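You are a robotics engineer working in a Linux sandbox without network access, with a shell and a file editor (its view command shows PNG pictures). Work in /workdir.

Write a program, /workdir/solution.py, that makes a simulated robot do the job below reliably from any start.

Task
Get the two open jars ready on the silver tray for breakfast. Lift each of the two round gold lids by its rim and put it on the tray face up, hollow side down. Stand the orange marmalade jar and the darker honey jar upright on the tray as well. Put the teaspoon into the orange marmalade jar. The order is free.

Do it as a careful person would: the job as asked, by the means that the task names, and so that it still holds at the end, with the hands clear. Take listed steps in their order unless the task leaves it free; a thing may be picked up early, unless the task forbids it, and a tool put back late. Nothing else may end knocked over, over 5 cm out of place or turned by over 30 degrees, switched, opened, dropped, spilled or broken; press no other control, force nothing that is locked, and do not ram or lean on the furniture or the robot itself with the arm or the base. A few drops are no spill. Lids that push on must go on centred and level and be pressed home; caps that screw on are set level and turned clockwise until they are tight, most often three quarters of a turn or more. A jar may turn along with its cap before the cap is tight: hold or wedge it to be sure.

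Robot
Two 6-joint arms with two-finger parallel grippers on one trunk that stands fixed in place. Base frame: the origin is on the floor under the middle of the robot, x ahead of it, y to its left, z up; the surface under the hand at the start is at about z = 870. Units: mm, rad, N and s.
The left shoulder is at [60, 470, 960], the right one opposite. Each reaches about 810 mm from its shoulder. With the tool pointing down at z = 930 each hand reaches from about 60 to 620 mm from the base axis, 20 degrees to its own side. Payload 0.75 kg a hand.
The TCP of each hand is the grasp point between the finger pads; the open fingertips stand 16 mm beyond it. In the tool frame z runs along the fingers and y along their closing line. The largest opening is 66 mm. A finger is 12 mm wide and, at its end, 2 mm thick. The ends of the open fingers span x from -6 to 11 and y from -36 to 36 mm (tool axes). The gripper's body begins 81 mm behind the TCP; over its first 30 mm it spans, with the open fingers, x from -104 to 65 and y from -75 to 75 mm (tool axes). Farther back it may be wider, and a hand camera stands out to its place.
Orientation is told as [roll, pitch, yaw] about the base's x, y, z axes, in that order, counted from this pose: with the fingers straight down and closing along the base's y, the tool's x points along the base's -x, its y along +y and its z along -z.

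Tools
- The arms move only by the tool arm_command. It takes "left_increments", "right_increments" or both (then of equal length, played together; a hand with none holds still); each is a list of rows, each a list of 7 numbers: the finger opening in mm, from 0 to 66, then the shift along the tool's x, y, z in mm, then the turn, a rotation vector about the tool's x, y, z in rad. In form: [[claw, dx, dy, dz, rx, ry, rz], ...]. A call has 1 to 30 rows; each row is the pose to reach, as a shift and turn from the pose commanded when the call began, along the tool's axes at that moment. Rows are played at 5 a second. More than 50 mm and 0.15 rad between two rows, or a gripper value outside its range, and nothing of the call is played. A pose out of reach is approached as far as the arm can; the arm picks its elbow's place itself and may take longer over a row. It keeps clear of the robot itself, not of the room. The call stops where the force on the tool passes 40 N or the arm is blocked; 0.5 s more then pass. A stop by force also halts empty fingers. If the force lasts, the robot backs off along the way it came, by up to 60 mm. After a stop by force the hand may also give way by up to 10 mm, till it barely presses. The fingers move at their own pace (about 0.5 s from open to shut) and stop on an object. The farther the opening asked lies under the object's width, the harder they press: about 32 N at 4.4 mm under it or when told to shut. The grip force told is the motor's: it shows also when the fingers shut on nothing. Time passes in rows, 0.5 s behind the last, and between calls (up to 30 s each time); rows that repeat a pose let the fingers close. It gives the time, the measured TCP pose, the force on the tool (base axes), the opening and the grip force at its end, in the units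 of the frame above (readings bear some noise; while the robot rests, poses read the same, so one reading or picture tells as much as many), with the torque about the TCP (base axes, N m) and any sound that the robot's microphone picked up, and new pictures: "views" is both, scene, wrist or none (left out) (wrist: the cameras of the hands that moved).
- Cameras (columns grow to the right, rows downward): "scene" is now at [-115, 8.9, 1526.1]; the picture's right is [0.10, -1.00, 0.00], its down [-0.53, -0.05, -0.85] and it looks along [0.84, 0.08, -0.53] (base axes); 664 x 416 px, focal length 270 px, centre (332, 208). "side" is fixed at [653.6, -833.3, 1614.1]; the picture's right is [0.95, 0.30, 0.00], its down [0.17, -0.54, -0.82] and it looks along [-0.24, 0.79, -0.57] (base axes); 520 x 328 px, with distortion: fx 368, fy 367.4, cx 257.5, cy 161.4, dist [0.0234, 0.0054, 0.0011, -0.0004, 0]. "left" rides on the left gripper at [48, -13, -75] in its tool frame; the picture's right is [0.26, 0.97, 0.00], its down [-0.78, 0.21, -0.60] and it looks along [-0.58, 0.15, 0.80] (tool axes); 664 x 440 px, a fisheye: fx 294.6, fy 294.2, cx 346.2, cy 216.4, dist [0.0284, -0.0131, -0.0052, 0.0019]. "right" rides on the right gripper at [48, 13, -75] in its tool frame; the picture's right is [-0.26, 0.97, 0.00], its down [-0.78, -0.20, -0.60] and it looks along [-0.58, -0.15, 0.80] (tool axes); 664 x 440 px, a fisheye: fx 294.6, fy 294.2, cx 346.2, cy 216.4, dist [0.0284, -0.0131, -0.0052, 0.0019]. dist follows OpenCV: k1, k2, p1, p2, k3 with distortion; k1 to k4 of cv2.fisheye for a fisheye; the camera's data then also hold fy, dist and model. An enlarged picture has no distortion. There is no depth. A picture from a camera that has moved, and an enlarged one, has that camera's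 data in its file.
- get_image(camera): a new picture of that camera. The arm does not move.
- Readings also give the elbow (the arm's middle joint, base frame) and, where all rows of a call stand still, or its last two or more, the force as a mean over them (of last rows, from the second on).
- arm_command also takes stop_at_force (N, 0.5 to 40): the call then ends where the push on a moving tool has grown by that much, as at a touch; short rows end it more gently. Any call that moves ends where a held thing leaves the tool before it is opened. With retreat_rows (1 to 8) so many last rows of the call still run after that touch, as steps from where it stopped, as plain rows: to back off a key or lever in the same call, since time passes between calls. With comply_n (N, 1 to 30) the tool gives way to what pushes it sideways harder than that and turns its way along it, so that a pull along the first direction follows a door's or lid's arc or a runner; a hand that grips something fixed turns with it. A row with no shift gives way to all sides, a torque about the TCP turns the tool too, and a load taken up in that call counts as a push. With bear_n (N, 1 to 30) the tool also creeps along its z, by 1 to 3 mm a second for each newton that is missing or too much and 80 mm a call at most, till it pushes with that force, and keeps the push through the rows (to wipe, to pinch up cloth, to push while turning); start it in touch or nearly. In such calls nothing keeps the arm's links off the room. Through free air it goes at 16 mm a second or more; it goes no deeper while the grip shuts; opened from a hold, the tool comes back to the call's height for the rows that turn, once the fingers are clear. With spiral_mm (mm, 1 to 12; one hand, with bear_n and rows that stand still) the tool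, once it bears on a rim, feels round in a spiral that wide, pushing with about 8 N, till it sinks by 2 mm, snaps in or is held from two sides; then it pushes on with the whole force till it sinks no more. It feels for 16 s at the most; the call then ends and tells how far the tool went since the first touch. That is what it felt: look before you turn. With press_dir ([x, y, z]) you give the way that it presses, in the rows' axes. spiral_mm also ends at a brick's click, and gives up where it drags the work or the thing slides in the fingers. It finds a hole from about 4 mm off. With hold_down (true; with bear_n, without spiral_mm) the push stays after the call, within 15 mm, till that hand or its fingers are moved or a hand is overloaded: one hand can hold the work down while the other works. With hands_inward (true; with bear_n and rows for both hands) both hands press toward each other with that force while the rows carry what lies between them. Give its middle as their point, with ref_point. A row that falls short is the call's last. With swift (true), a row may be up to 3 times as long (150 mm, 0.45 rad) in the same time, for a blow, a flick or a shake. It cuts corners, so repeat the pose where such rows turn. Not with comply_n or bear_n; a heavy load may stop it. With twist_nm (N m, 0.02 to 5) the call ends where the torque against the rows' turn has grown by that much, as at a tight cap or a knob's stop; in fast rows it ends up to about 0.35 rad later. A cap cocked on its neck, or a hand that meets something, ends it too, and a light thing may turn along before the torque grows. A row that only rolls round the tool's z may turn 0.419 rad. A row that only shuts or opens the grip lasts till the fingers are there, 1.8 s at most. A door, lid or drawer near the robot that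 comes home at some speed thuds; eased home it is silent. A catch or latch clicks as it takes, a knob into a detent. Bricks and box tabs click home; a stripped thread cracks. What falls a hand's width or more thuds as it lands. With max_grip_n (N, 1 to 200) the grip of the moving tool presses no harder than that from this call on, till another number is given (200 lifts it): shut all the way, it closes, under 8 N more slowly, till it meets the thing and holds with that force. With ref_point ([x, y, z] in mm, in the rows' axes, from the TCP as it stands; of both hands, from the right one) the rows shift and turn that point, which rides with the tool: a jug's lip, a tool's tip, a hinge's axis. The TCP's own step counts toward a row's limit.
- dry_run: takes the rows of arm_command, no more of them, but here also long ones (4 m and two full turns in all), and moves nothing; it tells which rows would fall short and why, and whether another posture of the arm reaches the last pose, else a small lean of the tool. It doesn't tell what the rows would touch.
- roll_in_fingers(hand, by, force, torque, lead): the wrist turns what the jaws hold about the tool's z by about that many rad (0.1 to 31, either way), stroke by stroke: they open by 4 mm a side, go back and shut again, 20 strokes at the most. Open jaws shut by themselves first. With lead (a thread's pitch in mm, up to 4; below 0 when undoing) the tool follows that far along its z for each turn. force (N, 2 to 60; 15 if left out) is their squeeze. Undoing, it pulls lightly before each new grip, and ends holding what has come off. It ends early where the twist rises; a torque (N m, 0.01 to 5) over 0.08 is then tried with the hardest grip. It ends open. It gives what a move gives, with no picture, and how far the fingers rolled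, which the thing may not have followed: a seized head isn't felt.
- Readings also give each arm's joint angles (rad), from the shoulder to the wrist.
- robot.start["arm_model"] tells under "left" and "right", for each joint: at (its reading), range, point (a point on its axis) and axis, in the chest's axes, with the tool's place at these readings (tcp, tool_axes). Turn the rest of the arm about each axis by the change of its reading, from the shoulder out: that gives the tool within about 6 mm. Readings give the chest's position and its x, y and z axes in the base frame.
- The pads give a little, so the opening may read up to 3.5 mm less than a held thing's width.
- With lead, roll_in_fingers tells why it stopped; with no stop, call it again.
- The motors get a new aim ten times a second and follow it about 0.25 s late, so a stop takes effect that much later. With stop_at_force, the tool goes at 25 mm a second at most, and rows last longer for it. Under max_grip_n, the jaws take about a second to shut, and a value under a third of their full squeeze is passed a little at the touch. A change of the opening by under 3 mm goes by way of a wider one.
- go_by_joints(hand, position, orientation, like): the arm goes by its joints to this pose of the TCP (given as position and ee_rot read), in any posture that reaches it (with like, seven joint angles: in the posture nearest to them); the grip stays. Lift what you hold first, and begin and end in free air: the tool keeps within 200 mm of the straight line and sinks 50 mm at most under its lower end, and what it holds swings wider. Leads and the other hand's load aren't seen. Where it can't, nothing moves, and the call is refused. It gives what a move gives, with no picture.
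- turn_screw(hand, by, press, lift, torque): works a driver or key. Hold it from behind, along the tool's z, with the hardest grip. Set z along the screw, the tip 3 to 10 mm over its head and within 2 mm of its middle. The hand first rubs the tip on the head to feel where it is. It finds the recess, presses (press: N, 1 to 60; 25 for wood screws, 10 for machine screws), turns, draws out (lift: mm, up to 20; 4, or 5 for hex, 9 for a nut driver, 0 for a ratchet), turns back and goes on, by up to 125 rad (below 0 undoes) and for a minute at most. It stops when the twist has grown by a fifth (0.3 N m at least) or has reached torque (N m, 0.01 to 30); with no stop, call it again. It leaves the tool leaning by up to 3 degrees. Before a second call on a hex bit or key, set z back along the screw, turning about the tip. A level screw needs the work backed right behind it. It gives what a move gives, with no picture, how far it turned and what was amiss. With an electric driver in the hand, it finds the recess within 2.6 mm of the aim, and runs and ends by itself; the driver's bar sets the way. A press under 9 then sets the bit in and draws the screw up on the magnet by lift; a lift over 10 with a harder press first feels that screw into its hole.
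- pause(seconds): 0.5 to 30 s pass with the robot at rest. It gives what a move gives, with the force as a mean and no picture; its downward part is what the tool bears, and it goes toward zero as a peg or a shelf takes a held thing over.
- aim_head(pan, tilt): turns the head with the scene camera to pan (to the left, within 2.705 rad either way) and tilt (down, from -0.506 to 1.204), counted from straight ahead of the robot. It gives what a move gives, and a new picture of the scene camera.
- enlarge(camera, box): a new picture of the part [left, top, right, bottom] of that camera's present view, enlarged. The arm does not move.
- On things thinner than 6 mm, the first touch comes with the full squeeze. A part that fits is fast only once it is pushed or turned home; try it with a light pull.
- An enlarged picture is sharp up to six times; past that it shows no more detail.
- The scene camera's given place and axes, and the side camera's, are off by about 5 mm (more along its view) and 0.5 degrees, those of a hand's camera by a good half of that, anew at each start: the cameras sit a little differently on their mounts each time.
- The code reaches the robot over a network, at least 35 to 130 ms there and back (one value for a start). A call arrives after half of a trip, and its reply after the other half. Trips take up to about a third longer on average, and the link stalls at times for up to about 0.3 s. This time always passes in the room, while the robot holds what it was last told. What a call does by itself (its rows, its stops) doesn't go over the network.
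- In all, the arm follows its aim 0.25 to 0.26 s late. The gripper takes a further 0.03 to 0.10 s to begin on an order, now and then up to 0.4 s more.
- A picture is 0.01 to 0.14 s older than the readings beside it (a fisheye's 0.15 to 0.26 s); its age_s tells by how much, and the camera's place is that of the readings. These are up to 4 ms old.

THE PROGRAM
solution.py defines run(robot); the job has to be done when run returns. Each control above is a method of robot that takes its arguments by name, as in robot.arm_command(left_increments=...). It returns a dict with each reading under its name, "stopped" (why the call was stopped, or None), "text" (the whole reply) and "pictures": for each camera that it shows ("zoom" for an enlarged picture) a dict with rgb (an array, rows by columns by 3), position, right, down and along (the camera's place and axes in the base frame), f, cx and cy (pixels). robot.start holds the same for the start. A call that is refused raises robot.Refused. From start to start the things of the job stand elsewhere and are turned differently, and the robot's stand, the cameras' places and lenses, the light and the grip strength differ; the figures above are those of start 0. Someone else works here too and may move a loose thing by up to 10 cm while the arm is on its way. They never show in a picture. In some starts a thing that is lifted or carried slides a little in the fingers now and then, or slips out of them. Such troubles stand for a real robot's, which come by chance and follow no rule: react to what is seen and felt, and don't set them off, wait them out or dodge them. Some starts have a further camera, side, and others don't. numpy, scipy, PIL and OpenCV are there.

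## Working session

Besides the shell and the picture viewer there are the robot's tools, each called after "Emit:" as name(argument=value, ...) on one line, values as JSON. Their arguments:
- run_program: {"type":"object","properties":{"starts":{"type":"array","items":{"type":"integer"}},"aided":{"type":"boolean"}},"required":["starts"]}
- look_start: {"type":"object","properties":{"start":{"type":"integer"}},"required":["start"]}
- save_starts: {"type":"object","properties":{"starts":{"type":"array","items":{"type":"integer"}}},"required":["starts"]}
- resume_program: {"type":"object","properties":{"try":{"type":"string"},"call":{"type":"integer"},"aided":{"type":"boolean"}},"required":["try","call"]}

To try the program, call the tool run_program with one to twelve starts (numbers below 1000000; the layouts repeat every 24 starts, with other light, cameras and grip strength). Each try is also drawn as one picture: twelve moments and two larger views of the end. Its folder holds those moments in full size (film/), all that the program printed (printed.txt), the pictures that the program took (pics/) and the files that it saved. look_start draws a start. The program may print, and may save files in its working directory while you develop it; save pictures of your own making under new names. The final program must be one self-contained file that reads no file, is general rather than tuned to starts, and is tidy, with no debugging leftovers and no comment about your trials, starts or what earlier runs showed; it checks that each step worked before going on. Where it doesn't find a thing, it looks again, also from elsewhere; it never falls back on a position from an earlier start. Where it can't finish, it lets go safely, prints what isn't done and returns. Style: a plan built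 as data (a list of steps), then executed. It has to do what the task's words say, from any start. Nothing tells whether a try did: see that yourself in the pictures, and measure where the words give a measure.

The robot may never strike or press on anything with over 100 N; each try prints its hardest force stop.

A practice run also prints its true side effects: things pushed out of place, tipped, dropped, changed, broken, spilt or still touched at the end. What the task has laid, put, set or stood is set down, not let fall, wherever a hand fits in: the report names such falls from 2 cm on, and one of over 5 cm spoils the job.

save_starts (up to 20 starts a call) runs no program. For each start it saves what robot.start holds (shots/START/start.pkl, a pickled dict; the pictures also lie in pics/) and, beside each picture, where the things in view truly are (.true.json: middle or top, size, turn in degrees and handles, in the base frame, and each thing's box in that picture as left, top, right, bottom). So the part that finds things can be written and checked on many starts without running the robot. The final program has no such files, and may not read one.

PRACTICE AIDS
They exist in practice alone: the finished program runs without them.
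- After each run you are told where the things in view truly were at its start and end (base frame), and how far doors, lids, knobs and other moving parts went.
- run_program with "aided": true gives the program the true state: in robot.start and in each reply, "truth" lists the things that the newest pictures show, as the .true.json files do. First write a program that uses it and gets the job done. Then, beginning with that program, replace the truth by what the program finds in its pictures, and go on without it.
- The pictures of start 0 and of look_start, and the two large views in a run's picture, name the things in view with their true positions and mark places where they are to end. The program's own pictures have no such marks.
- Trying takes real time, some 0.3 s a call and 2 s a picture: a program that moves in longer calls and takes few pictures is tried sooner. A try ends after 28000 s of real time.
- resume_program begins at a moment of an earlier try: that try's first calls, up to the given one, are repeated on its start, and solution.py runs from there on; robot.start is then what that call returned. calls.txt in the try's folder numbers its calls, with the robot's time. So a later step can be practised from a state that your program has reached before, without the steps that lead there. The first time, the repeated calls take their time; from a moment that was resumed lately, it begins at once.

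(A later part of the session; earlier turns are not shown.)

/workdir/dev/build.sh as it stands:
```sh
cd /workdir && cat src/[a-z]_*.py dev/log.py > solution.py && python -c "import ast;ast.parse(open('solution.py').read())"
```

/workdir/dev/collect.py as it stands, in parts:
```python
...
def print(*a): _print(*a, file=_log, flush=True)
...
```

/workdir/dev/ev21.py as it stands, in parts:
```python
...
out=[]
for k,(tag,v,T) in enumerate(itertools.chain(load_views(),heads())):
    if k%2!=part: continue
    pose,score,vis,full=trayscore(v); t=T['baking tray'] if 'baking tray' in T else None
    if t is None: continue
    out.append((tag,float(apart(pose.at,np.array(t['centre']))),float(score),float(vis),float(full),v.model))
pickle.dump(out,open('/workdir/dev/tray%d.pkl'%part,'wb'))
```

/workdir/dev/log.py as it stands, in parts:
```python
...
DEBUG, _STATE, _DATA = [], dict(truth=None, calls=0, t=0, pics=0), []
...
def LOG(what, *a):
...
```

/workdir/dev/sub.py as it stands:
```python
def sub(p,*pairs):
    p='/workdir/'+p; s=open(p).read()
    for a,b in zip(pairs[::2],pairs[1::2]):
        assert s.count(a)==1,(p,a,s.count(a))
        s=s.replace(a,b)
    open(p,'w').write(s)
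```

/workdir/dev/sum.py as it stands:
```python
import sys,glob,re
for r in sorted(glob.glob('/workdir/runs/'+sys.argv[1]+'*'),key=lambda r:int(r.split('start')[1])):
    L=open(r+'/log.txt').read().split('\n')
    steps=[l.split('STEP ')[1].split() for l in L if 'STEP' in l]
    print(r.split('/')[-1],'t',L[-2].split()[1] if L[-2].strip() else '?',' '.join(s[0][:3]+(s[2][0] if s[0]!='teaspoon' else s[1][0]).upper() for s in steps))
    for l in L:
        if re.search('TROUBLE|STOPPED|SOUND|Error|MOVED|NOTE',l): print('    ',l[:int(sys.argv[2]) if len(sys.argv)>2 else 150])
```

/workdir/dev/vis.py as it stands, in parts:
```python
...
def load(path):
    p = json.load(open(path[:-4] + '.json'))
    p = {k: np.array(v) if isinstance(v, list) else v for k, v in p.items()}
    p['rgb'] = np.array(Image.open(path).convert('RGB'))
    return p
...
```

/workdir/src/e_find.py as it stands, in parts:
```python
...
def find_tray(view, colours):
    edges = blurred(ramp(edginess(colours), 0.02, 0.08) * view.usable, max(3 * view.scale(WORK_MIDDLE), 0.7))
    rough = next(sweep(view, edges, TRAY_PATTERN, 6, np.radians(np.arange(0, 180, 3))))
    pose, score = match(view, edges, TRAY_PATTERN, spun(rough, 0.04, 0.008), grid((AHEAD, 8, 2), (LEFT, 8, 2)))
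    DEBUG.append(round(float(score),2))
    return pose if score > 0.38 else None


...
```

```bash
cd /workdir; cat > dev/ev22.py <<'E'
import pickle,glob,os,numpy as np
R=sum((pickle.load(open(f,'rb')) for f in glob.glob('dev/tray?.pkl')),[])
print(len(R))
for model in (None,'fisheye'):
  X=[r for r in R if (r[5]=='fisheye')==(model=='fisheye')]
  for name,f in (('raw',lambda r:r[2]),('norm',lambda r:r[2]*r[4]/max(r[3],1e-3))):
    good=sorted(f(r) for r in X if r[1]<(30 if model is None else 130)); bad=sorted((round(f(r),2),r[0],round(r[1])) for r in X if r[1]>=(30 if model is None else 130))
    print(model,name,len(good),np.round(good[:12],2),'bad',len(bad),bad[-5:])
E
python dev/ev22.py
```

```text
159
None raw 159 [0.35 0.36 0.39 0.4  0.4  0.4  0.4  0.41 0.41 0.41 0.41 0.42] bad 0 []
None norm 159 [0.41 0.42 0.43 0.43 0.43 0.43 0.43 0.43 0.44 0.44 0.44 0.44] bad 0 []
fisheye raw 0 [] bad 0 []
fisheye norm 0 [] bad 0 []
```

```bash
cd /workdir; sed -i "s/t=T\['baking tray'\] if 'baking tray' in T else None/t=([t for t in T if t['name']=='baking tray']+[None])[0]/; s/itertools.chain(load_views(),heads())/load_views()/; s/'%part,'wb'/'%(part+2),'wb'/" dev/ev21.py; (timeout 560 python dev/ev21.py 0 & timeout 560 python dev/ev21.py 1; wait); python dev/ev22.py
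```

```text
339
None raw 219 [0.35 0.36 0.39 0.39 0.4  0.4  0.4  0.4  0.41 0.41 0.41 0.41] bad 0 []
None norm 219 [0.39 0.41 0.41 0.42 0.42 0.43 0.43 0.43 0.43 0.43 0.43 0.43] bad 0 []
fisheye raw 79 [0.18 0.2  0.21 0.23 0.23 0.24 0.24 0.25 0.25 0.26 0.26 0.26] bad 41 [(0.3, '30:3', 750), (0.31, '34:4', 409), (0.31, '42:6', 940), (0.32, '43:6', 907), (0.33, '42:8', 890)]
fisheye norm 79 [0.18 0.2  0.21 0.23 0.23 0.24 0.24 0.25 0.25 0.26 0.26 0.26] bad 41 [(0.31, '24:4', 442), (0.31, '42:6', 940), (0.32, '43:6', 907), (0.33, '42:8', 890), (0.39, '34:4', 409)]
```

```bash
cd /workdir; python - <<'E'
exec(open('dev/sub.py').read())
sub('src/e_find.py','return pose if score > 0.38 else None','return pose if score > (0.38 if view.model == "fisheye" else 0.3) else None')
E
cat > dev/final.sh <<'E'
cd /workdir; cat src/[a-z]_*.py | grep -v -E '^\s*(LOG\(|DEBUG\.)' > dev/final.py; python -c "import ast;ast.parse(open('/workdir/dev/final.py').read())"; grep -n -E 'LOG|DEBUG' dev/final.py; wc dev/final.py
E
sh dev/final.sh; sh dev/build.sh
```

```text
 1402  8142 66161 dev/final.py
```

Emit:
run_program(starts=[60,61,62,63,64,65,66,67,68,69,70,71], aided=true)

```text
start 60: the program ran to its end; ended at 318 s after 168 calls; force stops 0; side effects: none; picture: runs/039_start60/film.png
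truly, at the start (base frame, mm): lid middle [470.0, -118.0, 877.0], turned -180.0 degrees; baking tray middle [594.0, -372.0, 879.0], turned -1.0 degrees; lid middle [470.0, -638.0, 877.0], turned -180.0 degrees; honey jar middle [704.0, -616.0, 918.0], turned 159.0 degrees; orange marmalade jar middle [695.0, -158.0, 921.0], turned 154.0 degrees; teaspoon middle [286.0, -182.0, 877.0], turned 91.0 degrees
truly, at the end (base frame, mm): lid middle [500.0, -325.0, 881.0], turned 158.0 degrees; baking tray middle [594.0, -372.0, 879.0], turned -1.0 degrees; lid middle [602.0, -400.0, 881.0], turned -151.0 degrees; honey jar middle [479.0, -425.0, 922.0], turned 176.0 degrees; orange marmalade jar middle [706.0, -330.0, 925.0], turned 140.0 degrees; teaspoon middle [714.0, -328.0, 944.0], turned 160.0 degrees
truly, parts that move: island upper wide drawer slides from 0 (shut) to 430 (open) mm: 0 at the start, 0 to 0 on the way, 0 at the end
Lids and jars are on the tray, the teaspoon is in the marmalade.

start 61: the program ran to its end; ended at 362 s after 199 calls; force stops 0; side effects: none; picture: runs/039_start61/film.png
truly, at the start (base frame, mm): lid middle [520.0, 392.0, 877.0], turned -180.0 degrees; baking tray middle [610.0, 132.0, 879.0], turned -90.0 degrees; lid middle [520.0, -128.0, 877.0], turned -180.0 degrees; honey jar middle [630.0, -176.0, 918.0], turned -96.0 degrees; orange marmalade jar middle [631.0, 509.0, 921.0], turned 145.0 degrees; teaspoon middle [389.0, 226.0, 877.0], turned -112.0 degrees
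truly, at the end (base frame, mm): lid middle [551.0, 240.0, 881.0], turned 164.0 degrees; baking tray middle [610.0, 132.0, 879.0], turned -90.0 degrees; lid middle [555.0, 148.0, 881.0], turned -141.0 degrees; honey jar middle [547.0, 24.0, 922.0], turned -79.0 degrees; orange marmalade jar middle [633.0, 192.0, 925.0], turned 115.0 degrees; teaspoon middle [639.0, 190.0, 943.0], turned 175.0 degrees
truly, parts that move: island upper wide drawer slides from 0 (shut) to 430 (open) mm: 0 at the start, 0 to 0 on the way, 0 at the end
Lids and jars are on the tray, the teaspoon is in the marmalade.

start 62: the program ran to its end; ended at 358 s after 200 calls; force stops 0; side effects: none; picture: runs/039_start62/film.png
truly, at the start (base frame, mm): lid middle [470.0, 342.0, 877.0], turned -180.0 degrees; baking tray middle [560.0, 82.0, 879.0], turned -90.0 degrees; lid middle [470.0, -178.0, 877.0], turned -180.0 degrees; honey jar middle [656.0, -287.0, 918.0], turned 75.0 degrees; orange marmalade jar middle [688.0, 419.0, 921.0], turned -5.0 degrees; teaspoon middle [324.0, 110.0, 877.0], turned -96.0 degrees
truly, at the end (base frame, mm): lid middle [506.0, 186.0, 881.0], turned 173.0 degrees; baking tray middle [560.0, 82.0, 879.0], turned -90.0 degrees; lid middle [499.0, -27.0, 881.0], turned -168.0 degrees; honey jar middle [585.0, -26.0, 922.0], turned 97.0 degrees; orange marmalade jar middle [602.0, 115.0, 925.0], turned -34.0 degrees; teaspoon middle [610.0, 121.0, 945.0], turned -163.0 degrees; hob power key middle [399.0, -875.0, 874.0], slid to -0.0 (shut 0.0, open 2.0); hob minus key middle [399.0, -915.0, 874.0], slid to -0.0 (shut 0.0, open 2.0)
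truly, parts that move: hob power key slides from 0 (shut) to 2 (open) mm: -0 at the start, -0 to -0 on the way, -0 at the end; hob minus key slides from 0 (shut) to 2 (open) mm: -0 at the start, -0 to -0 on the way, -0 at the end; island upper wide drawer slides from 0 (shut) to 430 (open) mm: 0 at the start, 0 to 0 on the way, 0 at the end
Lids and jars are on the tray, the teaspoon is in the marmalade.

start 63: the program ran to its end; ended at 362 s after 198 calls; force stops 0; side effects: none; picture: runs/039_start63/film.png
truly, at the start (base frame, mm): lid middle [470.0, 477.0, 877.0], turned -180.0 degrees; baking tray middle [560.0, 217.0, 879.0], turned -90.0 degrees; lid middle [470.0, -43.0, 877.0], turned -180.0 degrees; honey jar middle [601.0, -125.0, 918.0], turned -55.0 degrees; orange marmalade jar middle [689.0, 482.0, 921.0], turned -39.0 degrees; teaspoon middle [339.0, 337.0, 877.0], turned 58.0 degrees
truly, at the end (base frame, mm): lid middle [505.0, 329.0, 881.0], turned 161.0 degrees; baking tray middle [560.0, 217.0, 879.0], turned -90.0 degrees; lid middle [528.0, 104.0, 881.0], turned -167.0 degrees; honey jar middle [603.0, 158.0, 922.0], turned -7.0 degrees; orange marmalade jar middle [588.0, 280.0, 925.0], turned -51.0 degrees; teaspoon middle [594.0, 281.0, 943.0], turned 132.0 degrees; hob power key middle [399.0, -875.0, 874.0], slid to -0.0 (shut 0.0, open 2.0); hob minus key middle [399.0, -915.0, 874.0], slid to -0.0 (shut 0.0, open 2.0)
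truly, parts that move: hob power key slides from 0 (shut) to 2 (open) mm: -0 at the start, -0 to -0 on the way, -0 at the end; hob minus key slides from 0 (shut) to 2 (open) mm: -0 at the start, -0 to -0 on the way, -0 at the end; island upper wide drawer slides from 0 (shut) to 430 (open) mm: 0 at the start, 0 to 0 on the way, 0 at the end
Lids and jars are on the tray, the teaspoon is in the marmalade.

start 64: the program ran to its end; ended at 378 s after 207 calls; force stops 0; side effects: none; picture: runs/039_start64/film.png
truly, at the start (base frame, mm): lid middle [520.0, 405.0, 877.0], turned -180.0 degrees; baking tray middle [610.0, 145.0, 879.0], turned -90.0 degrees; lid middle [520.0, -115.0, 877.0], turned -180.0 degrees; honey jar middle [719.0, -130.0, 918.0], turned -118.0 degrees; orange marmalade jar middle [727.0, 416.0, 921.0], turned 5.0 degrees; teaspoon middle [397.0, 328.0, 877.0], turned -106.0 degrees
truly, at the end (base frame, mm): lid middle [583.0, 229.0, 881.0], turned 163.0 degrees; baking tray middle [610.0, 145.0, 879.0], turned -90.0 degrees; lid middle [556.0, 119.0, 881.0], turned -142.0 degrees; honey jar middle [602.0, 34.0, 922.0], turned -101.0 degrees; orange marmalade jar middle [653.0, 149.0, 925.0], turned -18.0 degrees; teaspoon middle [663.0, 150.0, 945.0], turned 171.0 degrees; hob power key middle [449.0, -825.0, 874.0], slid to -0.0 (shut 0.0, open 2.0); hob minus key middle [449.0, -865.0, 874.0], slid to -0.0 (shut 0.0, open 2.0); hob plus key middle [449.0, -905.0, 874.0], slid to -0.0 (shut 0.0, open 2.0)
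truly, parts that move: hob minus key slides from 0 (shut) to 2 (open) mm: -0 at the start, -0 to -0 on the way, -0 at the end; hob power key slides from 0 (shut) to 2 (open) mm: -0 at the start, -0 to -0 on the way, -0 at the end; island upper wide drawer slides from 0 (shut) to 430 (open) mm: 0 at the start, 0 to 0 on the way, 0 at the end; hob plus key slides from 0 (shut) to 2 (open) mm: -0 at the start, -0 to -0 on the way, -0 at the end
Lids and jars are on the tray, the teaspoon is in the marmalade.

start 65: the program ran to its end; ended at 308 s after 168 calls; force stops 0; side effects: none; picture: runs/039_start65/film.png
truly, at the start (base frame, mm): lid middle [470.0, 158.0, 877.0], turned 180.0 degrees; baking tray middle [569.0, -108.0, 879.0], turned 88.0 degrees; lid middle [470.0, -362.0, 877.0], turned 180.0 degrees; honey jar middle [650.0, -368.0, 918.0], turned 165.0 degrees; orange marmalade jar middle [645.0, 266.0, 921.0], turned 33.0 degrees; teaspoon middle [332.0, -14.0, 877.0], turned 24.0 degrees
truly, at the end (base frame, mm): lid middle [512.0, 6.0, 881.0], turned 170.0 degrees; baking tray middle [569.0, -108.0, 879.0], turned 88.0 degrees; lid middle [507.0, -220.0, 881.0], turned -165.0 degrees; honey jar middle [607.0, -223.0, 922.0], turned -179.0 degrees; orange marmalade jar middle [598.0, -23.0, 925.0], turned 9.0 degrees; teaspoon middle [602.0, -15.0, 945.0], turned -114.0 degrees
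truly, parts that move: island upper wide drawer slides from 0 (shut) to 430 (open) mm: 0 at the start, 0 to 0 on the way, 0 at the end
Lids and jars are on the tray, the teaspoon is in the marmalade.

start 66: the program ran to its end; ended at 354 s after 205 calls; force stops 0; side effects: none; picture: runs/039_start66/film.png
truly, at the start (base frame, mm): lid middle [470.0, 405.0, 877.0], turned -180.0 degrees; baking tray middle [560.0, 145.0, 879.0], turned -90.0 degrees; lid middle [470.0, -115.0, 877.0], turned -180.0 degrees; honey jar middle [585.0, -166.0, 918.0], turned 41.0 degrees; orange marmalade jar middle [568.0, 417.0, 921.0], turned 58.0 degrees; teaspoon middle [328.0, 232.0, 877.0], turned 17.0 degrees
truly, at the end (base frame, mm): lid middle [507.0, 257.0, 881.0], turned 163.0 degrees; baking tray middle [560.0, 145.0, 879.0], turned -90.0 degrees; lid middle [512.0, 160.0, 881.0], turned -141.0 degrees; honey jar middle [519.0, 30.0, 922.0], turned 59.0 degrees; orange marmalade jar middle [601.0, 193.0, 925.0], turned 46.0 degrees; teaspoon middle [609.0, 193.0, 943.0], turned 115.0 degrees; hob power key middle [399.0, -875.0, 874.0], slid to -0.0 (shut 0.0, open 2.0); hob minus key middle [399.0, -915.0, 874.0], slid to -0.0 (shut 0.0, open 2.0)
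truly, parts that move: hob power key slides from 0 (shut) to 2 (open) mm: -0 at the start, -0 to -0 on the way, -0 at the end; hob minus key slides from 0 (shut) to 2 (open) mm: -0 at the start, -0 to -0 on the way, -0 at the end; island upper wide drawer slides from 0 (shut) to 430 (open) mm: 0 at the start, 0 to 0 on the way, 0 at the end
Lids and jars are on the tray, the teaspoon is in the marmalade.

start 67: the program ran to its end; ended at 516 s after 279 calls; force stops 0; side effects: none; picture: runs/039_start67/film.png
truly, at the start (base frame, mm): lid middle [470.0, 390.0, 877.0], turned -180.0 degrees; baking tray middle [591.0, 104.0, 879.0], turned 0.0 degrees; lid middle [470.0, -130.0, 877.0], turned -180.0 degrees; honey jar middle [547.0, -251.0, 918.0], turned 58.0 degrees; orange marmalade jar middle [572.0, 347.0, 921.0], turned -107.0 degrees; teaspoon middle [344.0, 84.0, 877.0], turned -86.0 degrees
truly, at the end (base frame, mm): lid middle [509.0, 72.0, 881.0], turned 150.0 degrees; baking tray middle [591.0, 104.0, 879.0], turned 0.0 degrees; lid middle [560.0, 161.0, 881.0], turned -139.0 degrees; honey jar middle [451.0, 169.0, 922.0], turned 128.0 degrees; orange marmalade jar middle [629.0, 104.0, 925.0], turned -131.0 degrees; teaspoon middle [635.0, 96.0, 944.0], turned 156.0 degrees; hob power key middle [399.0, -825.0, 874.0], slid to -0.0 (shut 0.0, open 2.0); hob minus key middle [399.0, -865.0, 874.0], slid to -0.0 (shut 0.0, open 2.0); hob plus key middle [399.0, -905.0, 874.0], slid to -0.0 (shut 0.0, open 2.0)
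truly, parts that move: hob power key slides from 0 (shut) to 2 (open) mm: -0 at the start, -0 to -0 on the way, -0 at the end; hob minus key slides from 0 (shut) to 2 (open) mm: -0 at the start, -0 to -0 on the way, -0 at the end; hob plus key slides from 0 (shut) to 2 (open) mm: -0 at the start, -0 to -0 on the way, -0 at the end; island upper wide drawer slides from 0 (shut) to 430 (open) mm: 0 at the start, 0 to 0 on the way, 0 at the end
Not done: honey jar (not found)

start 68: the program ran to its end; ended at 310 s after 165 calls; force stops 0; side effects: none; picture: runs/039_start68/film.png
truly, at the start (base frame, mm): lid middle [470.0, 402.0, 877.0], turned -180.0 degrees; baking tray middle [543.0, 131.0, 879.0], turned 3.0 degrees; lid middle [470.0, -118.0, 877.0], turned -180.0 degrees; honey jar middle [555.0, -164.0, 918.0], turned -79.0 degrees; orange marmalade jar middle [661.0, 397.0, 921.0], turned 60.0 degrees; teaspoon middle [345.0, 365.0, 877.0], turned 63.0 degrees
truly, at the end (base frame, mm): lid middle [497.0, 153.0, 881.0], turned 153.0 degrees; baking tray middle [543.0, 131.0, 879.0], turned 3.0 degrees; lid middle [437.0, 70.0, 881.0], turned -165.0 degrees; honey jar middle [516.0, 69.0, 922.0], turned -60.0 degrees; orange marmalade jar middle [648.0, 162.0, 925.0], turned 44.0 degrees; teaspoon middle [656.0, 159.0, 944.0], turned 124.0 degrees; hob power key middle [399.0, -875.0, 874.0], slid to -0.0 (shut 0.0, open 2.0); hob minus key middle [399.0, -915.0, 874.0], slid to -0.0 (shut 0.0, open 2.0)
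truly, parts that move: hob power key slides from 0 (shut) to 2 (open) mm: -0 at the start, -0 to -0 on the way, -0 at the end; hob minus key slides from 0 (shut) to 2 (open) mm: -0 at the start, -0 to -0 on the way, -0 at the end; island upper wide drawer slides from 0 (shut) to 430 (open) mm: 0 at the start, 0 to 0 on the way, 0 at the end
Lids and jars are on the tray, the teaspoon is in the marmalade.

start 69: the program ran to its end; ended at 712 s after 371 calls; force stops 0; side effects: none; picture: runs/039_start69/film.png
truly, at the start (base frame, mm): lid middle [505.0, 310.0, 877.0], turned -180.0 degrees; baking tray middle [595.0, 50.0, 879.0], turned -90.0 degrees; lid middle [505.0, -210.0, 877.0], turned -180.0 degrees; honey jar middle [746.0, -308.0, 918.0], turned -29.0 degrees; orange marmalade jar middle [596.0, 424.0, 921.0], turned -50.0 degrees; teaspoon middle [405.0, 68.0, 877.0], turned 115.0 degrees
truly, at the end (base frame, mm): lid middle [542.0, 159.0, 881.0], turned 174.0 degrees; baking tray middle [595.0, 51.0, 879.0], turned -90.0 degrees; lid middle [540.0, -62.0, 881.0], turned -169.0 degrees; honey jar middle [626.0, -51.0, 922.0], turned -6.0 degrees; orange marmalade jar middle [620.0, 105.0, 925.0], turned -77.0 degrees; teaspoon middle [626.0, 100.0, 943.0], turned 166.0 degrees; hob power key middle [399.0, -875.0, 874.0], slid to -0.0 (shut 0.0, open 2.0)
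truly, parts that move: hob power key slides from 0 (shut) to 2 (open) mm: -0 at the start, -0 to -0 on the way, -0 at the end; hob minus key slides from 0 (shut) to 2 (open) mm: -0 at the start, -0 to -0 on the way, -0 at the end; island upper wide drawer slides from 0 (shut) to 430 (open) mm: 0 at the start, 0 to 0 on the way, 0 at the end
Lids and jars are on the tray, the teaspoon is in the marmalade.

start 70: the program ran to its end; ended at 329 s after 181 calls; force stops 0; side effects: none; picture: runs/039_start70/film.png
truly, at the start (base frame, mm): lid middle [470.0, 361.0, 877.0], turned -180.0 degrees; baking tray middle [560.0, 101.0, 879.0], turned -90.0 degrees; lid middle [470.0, -159.0, 877.0], turned -180.0 degrees; honey jar middle [695.0, -215.0, 918.0], turned -108.0 degrees; orange marmalade jar middle [714.0, 420.0, 921.0], turned -158.0 degrees; teaspoon middle [357.0, 38.0, 877.0], turned -55.0 degrees; hob power key middle [399.0, -675.0, 874.0], slid to -0.0 (shut 0.0, open 2.0); hob minus key middle [399.0, -715.0, 874.0], slid to -0.0 (shut 0.0, open 2.0); hob plus key middle [399.0, -755.0, 874.0], slid to -0.0 (shut 0.0, open 2.0)
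truly, at the end (base frame, mm): lid middle [536.0, 186.0, 881.0], turned 164.0 degrees; baking tray middle [560.0, 101.0, 879.0], turned -90.0 degrees; lid middle [504.0, -9.0, 881.0], turned -171.0 degrees; honey jar middle [600.0, -13.0, 922.0], turned -90.0 degrees; orange marmalade jar middle [628.0, 103.0, 925.0], turned 174.0 degrees; teaspoon middle [635.0, 102.0, 944.0], turned 166.0 degrees; hob power key middle [399.0, -675.0, 874.0], slid to -0.0 (shut 0.0, open 2.0); hob minus key middle [399.0, -715.0, 874.0], slid to -0.0 (shut 0.0, open 2.0); hob plus key middle [399.0, -755.0, 874.0], slid to -0.0 (shut 0.0, open 2.0); hob one zone key middle [399.0, -815.0, 874.0], slid to -0.0 (shut 0.0, open 2.0); hob two zone key middle [399.0, -855.0, 874.0], slid to -0.0 (shut 0.0, open 2.0); hob three zone key middle [399.0, -895.0, 874.0], slid to -0.0 (shut 0.0, open 2.0)
truly, parts that move: hob power key slides from 0 (shut) to 2 (open) mm: -0 at the start, -0 to -0 on the way, -0 at the end; hob minus key slides from 0 (shut) to 2 (open) mm: -0 at the start, -0 to -0 on the way, -0 at the end; hob plus key slides from 0 (shut) to 2 (open) mm: -0 at the start, -0 to -0 on the way, -0 at the end; hob one zone key slides from 0 (shut) to 2 (open) mm: -0 at the start, -0 to -0 on the way, -0 at the end; hob two zone key slides from 0 (shut) to 2 (open) mm: -0 at the start, -0 to -0 on the way, -0 at the end; hob three zone key slides from 0 (shut) to 2 (open) mm: -0 at the start, -0 to -0 on the way, -0 at the end; island upper wide drawer slides from 0 (shut) to 430 (open) mm: 0 at the start, 0 to 0 on the way, 0 at the end
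Lids and jars are on the tray, the teaspoon is in the marmalade.

start 71: the program ran to its end; ended at 376 s after 196 calls; force stops 0; side effects: none; picture: runs/039_start71/film.png
truly, at the start (base frame, mm): lid middle [470.0, 149.0, 877.0], turned 180.0 degrees; baking tray middle [586.0, -125.0, 879.0], turned 3.0 degrees; lid middle [470.0, -371.0, 877.0], turned 180.0 degrees; honey jar middle [667.0, -487.0, 918.0], turned -66.0 degrees; orange marmalade jar middle [706.0, 170.0, 921.0], turned 79.0 degrees; teaspoon middle [338.0, 113.0, 877.0], turned -152.0 degrees
truly, at the end (base frame, mm): lid middle [468.0, -189.0, 881.0], turned 139.0 degrees; baking tray middle [586.0, -125.0, 879.0], turned 3.0 degrees; lid middle [535.0, -182.0, 881.0], turned -162.0 degrees; honey jar middle [634.0, -173.0, 922.0], turned -41.0 degrees; orange marmalade jar middle [526.0, -72.0, 925.0], turned 56.0 degrees; teaspoon middle [533.0, -75.0, 944.0], turned 162.0 degrees; hob power key middle [399.0, -875.0, 874.0], slid to -0.0 (shut 0.0, open 2.0); hob minus key middle [399.0, -915.0, 874.0], slid to -0.0 (shut 0.0, open 2.0)
truly, parts that move: hob power key slides from 0 (shut) to 2 (open) mm: -0 at the start, -0 to -0 on the way, -0 at the end; hob minus key slides from 0 (shut) to 2 (open) mm: -0 at the start, -0 to -0 on the way, -0 at the end; island upper wide drawer slides from 0 (shut) to 430 (open) mm: 0 at the start, 0 to 0 on the way, 0 at the end
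Lids and jars are on the tray, the teaspoon is in the marmalade.
```

```bash
cd /workdir; python dev/sum.py 039 170; grep -H below runs/039_*/log.txt | awk '{printf "%s %s/%s  ", substr($1,10,8), $(NF-2), $NF; if (NR%4==0) print ""}'; grep -E "scene|STEP" runs/039_start67/log.txt | cut -c1-330
```

```text
039_start60 t 317 secR marR firR honR teaR
039_start61 t 362 honR marL firL secR secL teaL
     180   323 MOVED teaspoon [389.0, 226.0, 877.0] -> [390.0, 225.0, 877.0] yaw -112.0 -> -111.0 tilt 6
039_start62 t 358 firR marL secL honR honR teaL
     120   210 STOPPED stopped in row 15 (right hand): the held thing left the tool; the commanded pose is now the measured one
     124   218 TROUBLE the right arm was stopped: stopped in row 15 (right hand): the held thing left the tool; the commanded pose is now the measured one
039_start63 t 362 secL marL firL honR honL teaL
     188   345 MOVED orange marmalade jar [596.0, 297.0, 925.0] -> [589.0, 278.0, 927.0] yaw -59.0 -> -53.0 tilt 4
039_start64 t 378 honR marL firL secR secL teaL
039_start65 t 308 honR secL firR marL teaR
     148   268 MOVED teaspoon [332.0, -14.0, 877.0] -> [331.0, -13.0, 877.0] yaw 24.0 -> 24.0 tilt 5
039_start66 t 354 honR marL firL secR secL teaL
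     195   337 MOVED orange marmalade jar [608.0, 213.0, 925.0] -> [600.0, 192.0, 926.0] yaw 41.0 -> 45.0 tilt 1
039_start67 t 516 marL firL secR secL honR honL teaL
     201   360 NOTE missing ['second lid']
     204   364 NOTE missing ['second lid']
     207   369 NOTE missing ['second lid']
     215   384 NOTE missing ['second lid']
     215   384 NOTE missing ['second lid']
     248   455 MOVED honey jar [459.0, 159.0, 922.0] -> [433.0, 171.0, 926.0] yaw 112.0 -> 124.0 tilt 12
     249   456 MOVED honey jar [433.0, 171.0, 926.0] -> [451.0, 169.0, 922.0] yaw 124.0 -> 128.0 tilt 0
     257   472 NOTE missing ['honey jar']
     260   477 NOTE missing ['honey jar']
     263   482 NOTE missing ['honey jar']
     271   497 NOTE missing ['honey jar']
     271   497 NOTE missing ['honey jar']
     271   497 NOTE missing ['honey jar']
     279   516 NOTE missing ['honey jar']
     279   516 NOTE missing ['honey jar']
     279   516 NOTE missing ['honey jar']
039_start68 t 309 firR secL honR marL teaL
039_start69 t 712 firR marL honR secL teaL teaL teaL teaL teaL teaL teaL teaL teaL
     139   260 MOVED teaspoon [405.0, 68.0, 877.0] -> [327.0, 1.0, 877.0] yaw 115.0 -> 104.0 tilt 18
     143   265 TROUBLE the left hand does not see the teaspoon where it was
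     169   312 MOVED teaspoon [327.0, 1.0, 877.0] -> [325.0, 0.0, 881.0] yaw 104.0 -> 113.0 tilt 90
     174   321 TROUBLE the teaspoon is not in the left hand
     199   368 MOVED teaspoon [300.0, -15.0, 877.0] -> [301.0, -14.0, 881.0] yaw 131.0 -> 124.0 tilt 87
     204   377 TROUBLE the teaspoon is not in the left hand
     224   423 TROUBLE the left arm fell short of its goal
     244   464 TROUBLE the left arm fell short of its goal
     264   506 TROUBLE the left arm fell short of its goal
     290   556 MOVED teaspoon [314.0, -8.0, 877.0] -> [311.0, -11.0, 884.0] yaw 117.0 -> 118.0 tilt 87
     295   565 TROUBLE the teaspoon is not in the left hand
     320   613 MOVED teaspoon [338.0, -3.0, 877.0] -> [337.0, -3.0, 883.0] yaw 118.0 -> 120.0 tilt 90
     325   621 TROUBLE the teaspoon is not in the left hand
039_start70 t 329 firR secL honR marL teaL
     170   308 MOVED orange marmalade jar [620.0, 99.0, 925.0] -> [626.0, 102.0, 926.0] yaw 171.0 -> 174.0 tilt 1
039_start71 t 375 marL honR firR secL secR teaL
     185   353 MOVED orange marmalade jar [518.0, -73.0, 925.0] -> [524.0, -72.0, 926.0] yaw 54.0 -> 56.0 tilt 1
start60/ 0.80/2348  start61/ 1.00/40  start62/ 0.93/1073  start63/ 0.88/2075  
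start64/ 0.87/1392  start65/ 0.87/1770  start66/ 0.96/1140  start67/ 0.93/1264  
start68/ 0.83/2224  start69/ 0.79/1491  start70/ 0.90/408  start71/ 0.79/966  
  7     9 scene mar [576. 363.][ 4. 16.] cup [902. 207.] tea [346.  95.][ 2. 11.] hon [ 554. -238.][ 7. 13.] sec [ 476. -118.][ 6. 12.] fir [472. 404.][ 2. 14.] tra [592. 118.][ 1. 14.] 0.98 /0.80/0.7 0.59 /0.77/1.0 0.55 /0.98/1.0 0.97 /1.00/1.0 0.97 /1.00/1.0 0.49 0.44/0.00/0.51 0.99/0.00/0.88
  7     9 STEP marmalade jar left 65 0.0 0 [634.  118.3 870. ]
 38    78 scene mar [642. 117.][14. 16.] cup [899. 206.] tea [346.  95.][ 2. 11.] hon [ 554. -238.][ 7. 13.] fir [472. 404.][ 2. 14.] sec [ 476. -118.][ 6. 12.] tra [592. 120.][ 1. 16.] 0.98 /0.80/0.7 0.6 /0.66/1.0 0.58 /0.97/1.0 0.97 /1.00/1.0 0.97 /1.00/1.0 0.5 0.43/0.00/0.51 1.00/0.00/0.90
 38    78 STEP first lid left 25 0.0 0 [508.2  89.3 870. ]
 68   131 scene mar [642. 117.][14. 16.] cup [898. 206.] tea [346.  95.][ 2. 11.] hon [ 554. -238.][ 7. 13.] fir [518.  86.][ 9. 13.] sec [ 476. -118.][ 6. 12.] tra [592. 120.][ 1. 16.] 0.98 /0.82/0.7 0.6 /0.66/1.0 0.57 /0.98/1.0 0.97 /1.00/1.0 0.93 /1.00/1.0 0.5 0.43/0.00/0.51 1.00/0.00/0.85
 68   131 STEP second lid right 25 0.0 0 [365. -80. 870.]
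106   192 scene mar [642. 117.][14. 16.] cup [899. 206.] tea [346.  95.][ 2. 11.] hon [ 554. -238.][ 7. 13.] fir [518.  86.][ 9. 13.] sec [369. -82.][ 5. 11.] tra [592. 120.][ 1. 16.] 0.98 /0.80/0.7 0.6 /0.66/1.0 0.57 /0.98/1.0 0.97 /1.00/1.0 0.93 /1.00/1.0 0.5 0.43/0.00/0.51 1.00/0.00/0.85
106   192 STEP second lid left 25 0.0 0 [563.6 173.8 870. ]
139   248 scene mar [642. 117.][14. 16.] cup [900. 207.] tea [346.  95.][ 2. 11.] hon [ 554. -238.][ 7. 13.] fir [518.  86.][ 9. 13.] sec [569. 176.][ 9. 15.] tra [592. 120.][ 1. 16.] 0.98 /0.81/0.7 0.6 /0.65/1.0 0.57 /0.98/1.0 0.94 /1.00/1.0 0.93 /1.00/1.0 0.5 0.43/0.00/0.51 1.00/0.00/0.85
139   248 STEP honey jar right 45 0.0 0 [365. -80. 870.]
171   304 scene mar [642. 117.][14. 16.] cup [899. 206.] tea [346.  95.][ 2. 11.] hon [365. -85.][ 5. 10.] fir [518.  86.][ 9. 13.] sec [569. 176.][ 9. 15.] tra [592. 120.][ 1. 16.] 0.98 /0.80/0.7 0.6 /0.64/1.0 0.65 /0.96/1.0 0.94 /1.00/1.0 0.93 /1.00/1.0 0.5 0.44/0.00/0.51 1.00/0.00/0.88
171   304 STEP honey jar left 45 0.0 0 [465.6 173.  870. ]
215   384 scene mar [642. 117.][14. 16.] cup [899. 206.] hon [465. 172.][ 6. 13.] tea [346.  95.][ 2. 11.] fir [518.  86.][ 9. 14.] tra [592. 120.][ 1. 16.] sec [566. 176.][ 6. 15.] 0.98 /0.80/0.7 0.6 /0.67/1.0 0.62 /0.52/1.0 0.93 /1.00/1.0 0.57 0.49 0.43/0.00/0.51 1.00/0.00/0.85 0.98 /0.80/0.7 0.62 /0.63/1.0 0.62 /0.58/1.0 0.98
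215   384 STEP teaspoon left 0 0.0 0.0 None
279   516 scene mar [633. 119.][ 4. 15.] cup [898. 206.] tea [633. 119.][-2. 23.] sec [569. 176.][ 9. 15.] fir [518.  86.][ 9. 14.] tra [592. 120.][ 1. 16.] 0.99 /0.79/0.7 0.62 /0.58/1.0 0.59 /0.28/1.0 0.93 /1.00/1.0 0.8 /0.69/1.0 0.45 0.44/0.00/0.51 0.39/0.95/0.00 H0.44 0.99 /0.81/0.7 0.62 /0.57/1.0 0.55 /0.31/1.0 0.97 /1.00/1.
```

```bash
cd /workdir; for s in 67 63 66; do echo == $s; sed -n '/STEP teaspoon/,$p' runs/039_start$s/log.txt | grep -v -E "NOTE|scene" | cut -c1-190; done; python dev/dips.py 039
```

```text
== 67
215   384 STEP teaspoon left 0 0.0 0.0 None
218   402  sight marmalade jar sup 0.94 vis 1.00 cov 0.66 at [627.  103.9 879.1] moved [-14.8 -13.2   9.1] tilt [ 1.  -0.3] mount 1.00 true [628.0, 101.0] foot [874.0, 977.0] tilt 0 yaw -126
220   404  sight marmalade jar sup 0.86 vis 1.00 cov 0.53 at [626.7 102.8 879.1] moved [-0.3 -1.1 -0.1] tilt [0.9 0.5] mount 1.00 true [628.0, 101.0] foot [874.0, 977.0] tilt 0 yaw -126.0
226   416  spoon 0.80 [341.5  79.  874. ] moved [ -4. -16.   4.] yaw -86.0 true [344.0, 84.0] foot [870.0, 884.0] tilt 0 yaw -86.0
228   418  spoon 0.80 [342.5  80.  874. ] moved [1. 1. 0.] yaw -85.2 true [344.0, 84.0] foot [870.0, 884.0] tilt 0 yaw -86.0
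235   427   touch [ -0.3  -4.5  -7.3 -11.6 -15.4 -15.8 -15.7]
237   430   spoon gripped err [ 1.3  0.3 -1.4] deg [ 0.  -0.9 -0.3] w 7.5 F [ 1.1 -0.7  0.1] q [-0.9, 0.4, 1.59, -0.0, 1.13, 0.59]
238   432   look spoon lifted true [344.0, 84.0] foot [897.0, 915.0] tilt 2 yaw -86.0
242   442   pair 1.18 tilt 70 [ 6.  -0.  16.2] true [652.0, 99.0] foot [1011.0, 1152.0] tilt 74 yaw 179.0
243   445   dip err [0.2 0.8 1. ] deg [0.  0.2 0.1] w 7.5 F [ 2.3 -0.3  4.7] q [-0.55, 0.57, 1.14, -0.0, 0.12, 2.97]
243   445   look dip true [657.0, 97.0] foot [980.0, 1121.0] tilt 75 yaw 178.0
244   445   below 0.93 area 1264
245   447   dip err [ 0.1  0.6 -0.2] deg [ 0.  -0.2 -0. ] w 7.5 F [22.6 -2.6 -0.8] q [-0.55, 0.56, 1.28, 0.0, -0.02, 2.97]
245   447   look dip true [646.0, 97.0] foot [946.0, 1087.0] tilt 75 yaw 178.0
246   450   dip err [0.1 0.1 2.9] deg [ 0.1 -0.3 -0. ] w 7.5 F [2.5 2.3 6.1] q [-0.56, 0.61, 1.41, 0.0, -0.21, 2.97]
246   450   look dip true [637.0, 97.0] foot [881.0, 1022.0] tilt 75 yaw 178.0
248   455 MOVED honey jar [459.0, 159.0, 922.0] -> [433.0, 171.0, 926.0] yaw 112.0 -> 124.0 tilt 12
249   456 MOVED honey jar [433.0, 171.0, 926.0] -> [451.0, 169.0, 922.0] yaw 124.0 -> 128.0 tilt 0
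251   458   look spoon left true [635.0, 96.0] foot [875.0, 1014.0] tilt 73 yaw 157.0
== 63
159   288 STEP teaspoon left 0 0.0 0.0 None
162   300  sight marmalade jar sup 0.87 vis 1.00 cov 0.82 at [598.5 302.4 877.3] moved [-14.9   3.6   7.3] tilt [ 0.3 -0.9] mount 1.00 true [596.0, 297.0] foot [874.0, 977.0] tilt 0 yaw -59.
164   301  sight marmalade jar sup 0.99 vis 1.00 cov 0.74 at [599.4 302.7 877.5] moved [0.9 0.3 0.2] tilt [-0.4 -1. ] mount 1.00 true [596.0, 297.0] foot [874.0, 977.0] tilt 0 yaw -59.0
169   312  spoon 0.79 [341.  338.5 870. ] moved [-7.  5.  0.] yaw 57.6 true [339.0, 337.0] foot [870.0, 884.0] tilt 0 yaw 58.0
171   314  spoon 0.73 [341.  337.5 870. ] moved [ 0. -1.  0.] yaw 56.7 true [339.0, 337.0] foot [870.0, 884.0] tilt 0 yaw 58.0
177   322   touch [  0.3  -3.1  -7.7 -12.3 -14.2 -14.3]
179   324   spoon gripped err [ 1.9  0.1 -0.1] deg [ 0.1 -0.5 -0.1] w 7.7 F [-0.7  1.   0.7] q [-0.57, 0.01, 2.18, -0.0, 0.95, -1.56]
180   326   look spoon lifted true [341.0, 336.0] foot [897.0, 913.0] tilt 2 yaw 59.0
183   335   pair 1.23 tilt 75 [ 9.   0.  15.7] true [617.0, 280.0] foot [1017.0, 1159.0] tilt 78 yaw 128.0
184   337   dip err [-0.  -0.8 -0. ] deg [-0.   0.2 -0.4] w 7.1 F [ 2.3 -0.2  6.7] q [-0.33, 0.15, 1.79, 0.01, -0.12, -2.97]
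184   337   look dip true [611.0, 285.0] foot [984.0, 1126.0] tilt 78 yaw 129.0
185   337   below 0.88 area 2075
186   340   dip err [ 0.8 -0.3  0.4] deg [-0.1  0.1 -0.3] w 7.1 F [ 2.4 -0.5  6.8] q [-0.33, 0.18, 1.87, 0.01, -0.23, -2.97]
186   340   look dip true [607.0, 292.0] foot [951.0, 1092.0] tilt 78 yaw 130.0
187   342   dip err [ 1.2 -0.4  1.9] deg [ 0.   0.  -0.3] w 7.1 F [ 1.3 -1.5  7.6] q [-0.32, 0.29, 1.97, 0.01, -0.45, -2.97]
187   342   look dip true [605.0, 298.0] foot [883.0, 1025.0] tilt 78 yaw 129.0
188   345 MOVED orange marmalade jar [596.0, 297.0, 925.0] -> [589.0, 278.0, 927.0] yaw -59.0 -> -53.0 tilt 4
192   351   look spoon left true [594.0, 281.0] foot [875.0, 1010.0] tilt 69 yaw 132.0
== 66
163   277 STEP teaspoon left 0 0.0 0.0 None
166   289  sight marmalade jar sup 0.88 vis 1.00 cov 0.79 at [609.5 213.9 874.8] moved [-9.5 -0.2  4.8] tilt [-0.1 -0.4] mount 1.00 true [608.0, 212.0] foot [874.0, 977.0] tilt 0 yaw 41.0
168   291  sight marmalade jar sup 0.99 vis 1.00 cov 0.79 at [609.8 213.7 875.4] moved [ 0.3 -0.1  0.6] tilt [-0.7 -0.8] mount 1.00 true [608.0, 212.0] foot [874.0, 977.0] tilt 0 yaw 41.0
174   302  spoon 0.73 [335.5 237.5 874. ] moved [3. 5. 4.] yaw 15.7 true [328.0, 232.0] foot [870.0, 884.0] tilt 0 yaw 17.0
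176   304  spoon 0.76 [334.5 235.5 870. ] moved [-1. -2. -4.] yaw 14.8 true [328.0, 232.0] foot [870.0, 884.0] tilt 0 yaw 17.0
183   313   touch [ -0.2  -3.7  -7.5 -11.6 -15.3 -15.4 -15.4]
185   316   spoon gripped err [ 0.8  0.  -1.2] deg [-0.2 -0.5 -0.2] w 7.2 F [1.1 0.5 0.7] q [-0.8, 0.1, 2.06, 0.0, 0.97, -1.06]
186   318   look spoon lifted true [326.0, 233.0] foot [898.0, 915.0] tilt 2 yaw 17.0
190   328   pair 0.85 tilt 72 [12.   0.  16.2] true [626.0, 200.0] foot [1022.0, 1163.0] tilt 76 yaw 131.0
191   330   dip err [ 0.4 -2.4  1.1] deg [ 0.  -0.1 -0.2] w 7.2 F [ 1.6 -0.9  6.1] q [-0.47, 0.31, 1.58, -0.0, -0.08, -2.97]
191   330   look dip true [626.0, 201.0] foot [984.0, 1125.0] tilt 76 yaw 132.0
192   330   below 0.96 area 1140
193   332   dip err [-0.4 -0.5 -0.1] deg [-0.1  0.  -0.1] w 7.2 F [ 0.2 -2.7  6.4] q [-0.46, 0.32, 1.69, 0.0, -0.19, -2.97]
193   332   look dip true [621.0, 212.0] foot [950.0, 1090.0] tilt 76 yaw 133.0
194   336   dip err [ 1.3 -0.1  6.3] deg [-0.2 -0.7 -0.1] w 7.2 F [ 0.7 -2.1  8.3] q [-0.45, 0.42, 1.78, 0.0, -0.4, -2.97]
194   336   look dip true [621.0, 220.0] foot [887.0, 1028.0] tilt 76 yaw 133.0
195   337 MOVED orange marmalade jar [608.0, 213.0, 925.0] -> [600.0, 192.0, 926.0] yaw 41.0 -> 45.0 tilt 1
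199   343   look spoon left true [609.0, 193.0] foot [873.0, 1013.0] tilt 74 yaw 115.0
039_start60  r tw-1 r660 pair 1.35 72 lean [-14.   8.] jt [-1.8 -1.1] offs [ 4. -1.] [ 4. -4.] [ 2.  0.] [ 5.  4.] bend [0.05, -0.06, -0.25]
039_start61  l tw+1 r636 pair 0.75 72 lean [-11.  -7.] jt [1.8 0.3]   offs [ 8.  3.] [ 6.  8.] [ 2.  2.] [-1.  1.] bend [-0.01, -0.12, -0.32]
039_start62  l tw+1 r647 pair 1.15 76 lean [-5. -7.] jt [ 1.8 -2.3] offs [ 19.   6.] [ 7.  9.] [ 4.  7.] [ 1.  8.] bend [-0.0, -0.11, -0.31]
039_start63  l tw-1 r563 pair 1.23 75 lean [-10.   7.] jt [-0.4 -1. ] offs [13. -2.] [ 6.  1.] [ 4.  3.] [ 5.  6.] bend [-0.12, -0.23, -0.45]
039_start64  l tw+1 r673 pair 1.14 78 lean [-4. -8.] jt [-2.   2.4] offs [ 10.  19.] [  1.  22.] [-2. 19.] [-0. 16.] bend [0.07, -0.05, -0.23]
039_start65  r tw+1 r699 pair 1.20 74 lean [-9. -8.] jt [-2.2  0.4] offs [ 8.  4.] [ 8.  4.] [ 4.  4.] [ 5.  4.] bend [0.16, 0.06, -0.14]
039_start66  l tw-1 r605 pair 0.85 72 lean [-13.   5.] jt [-0.7 -0.8] offs [ 6.  4.] [ 5.  4.] [ 2.  9.] [  4.  15.] bend [-0.08, -0.19, -0.4]
039_start67  l tw+1 r677 pair 1.18 70 lean [-13.  -8.] jt [0.9 0.5]   offs [ 5.  1.] [ 11.   3.] [ 8.  1.] [ 5. -1.] bend [0.12, -0.02, -0.21]
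039_start68  l tw-1 r663 pair 1.17 75 lean [-11.   7.] jt [-1.3 -1.6] offs [10. -1.] [ 4. -1.] [ 2.  2.] [ 3.  4.] bend [0.06, -0.04, -0.23]
039_start69  l tw+1 r668 pair 1.29 70 lean [-17.  -7.] jt [-1.   1.4] offs [ 11.   4.] [ 2.  2.] [ 2.  2.] [ 2. -2.] bend [0.09, -0.03, -0.22]
039_start70  l tw+1 r671 pair 1.09 73 lean [-11. -10.] jt [ 0.1 -4.9] offs [ 9.  4.] [  7.  10.] [  5.  10.] [  6.  15.] bend [0.1, -0.02, -0.22]
039_start71  l tw+1 r710 pair 1.09 74 lean [-11. -10.] jt [-2.9 -4. ] offs [ 9.  5.] [  7.  10.] [ 7.  8.] [  8.  11.] bend [0.24, 0.11, -0.08]
```

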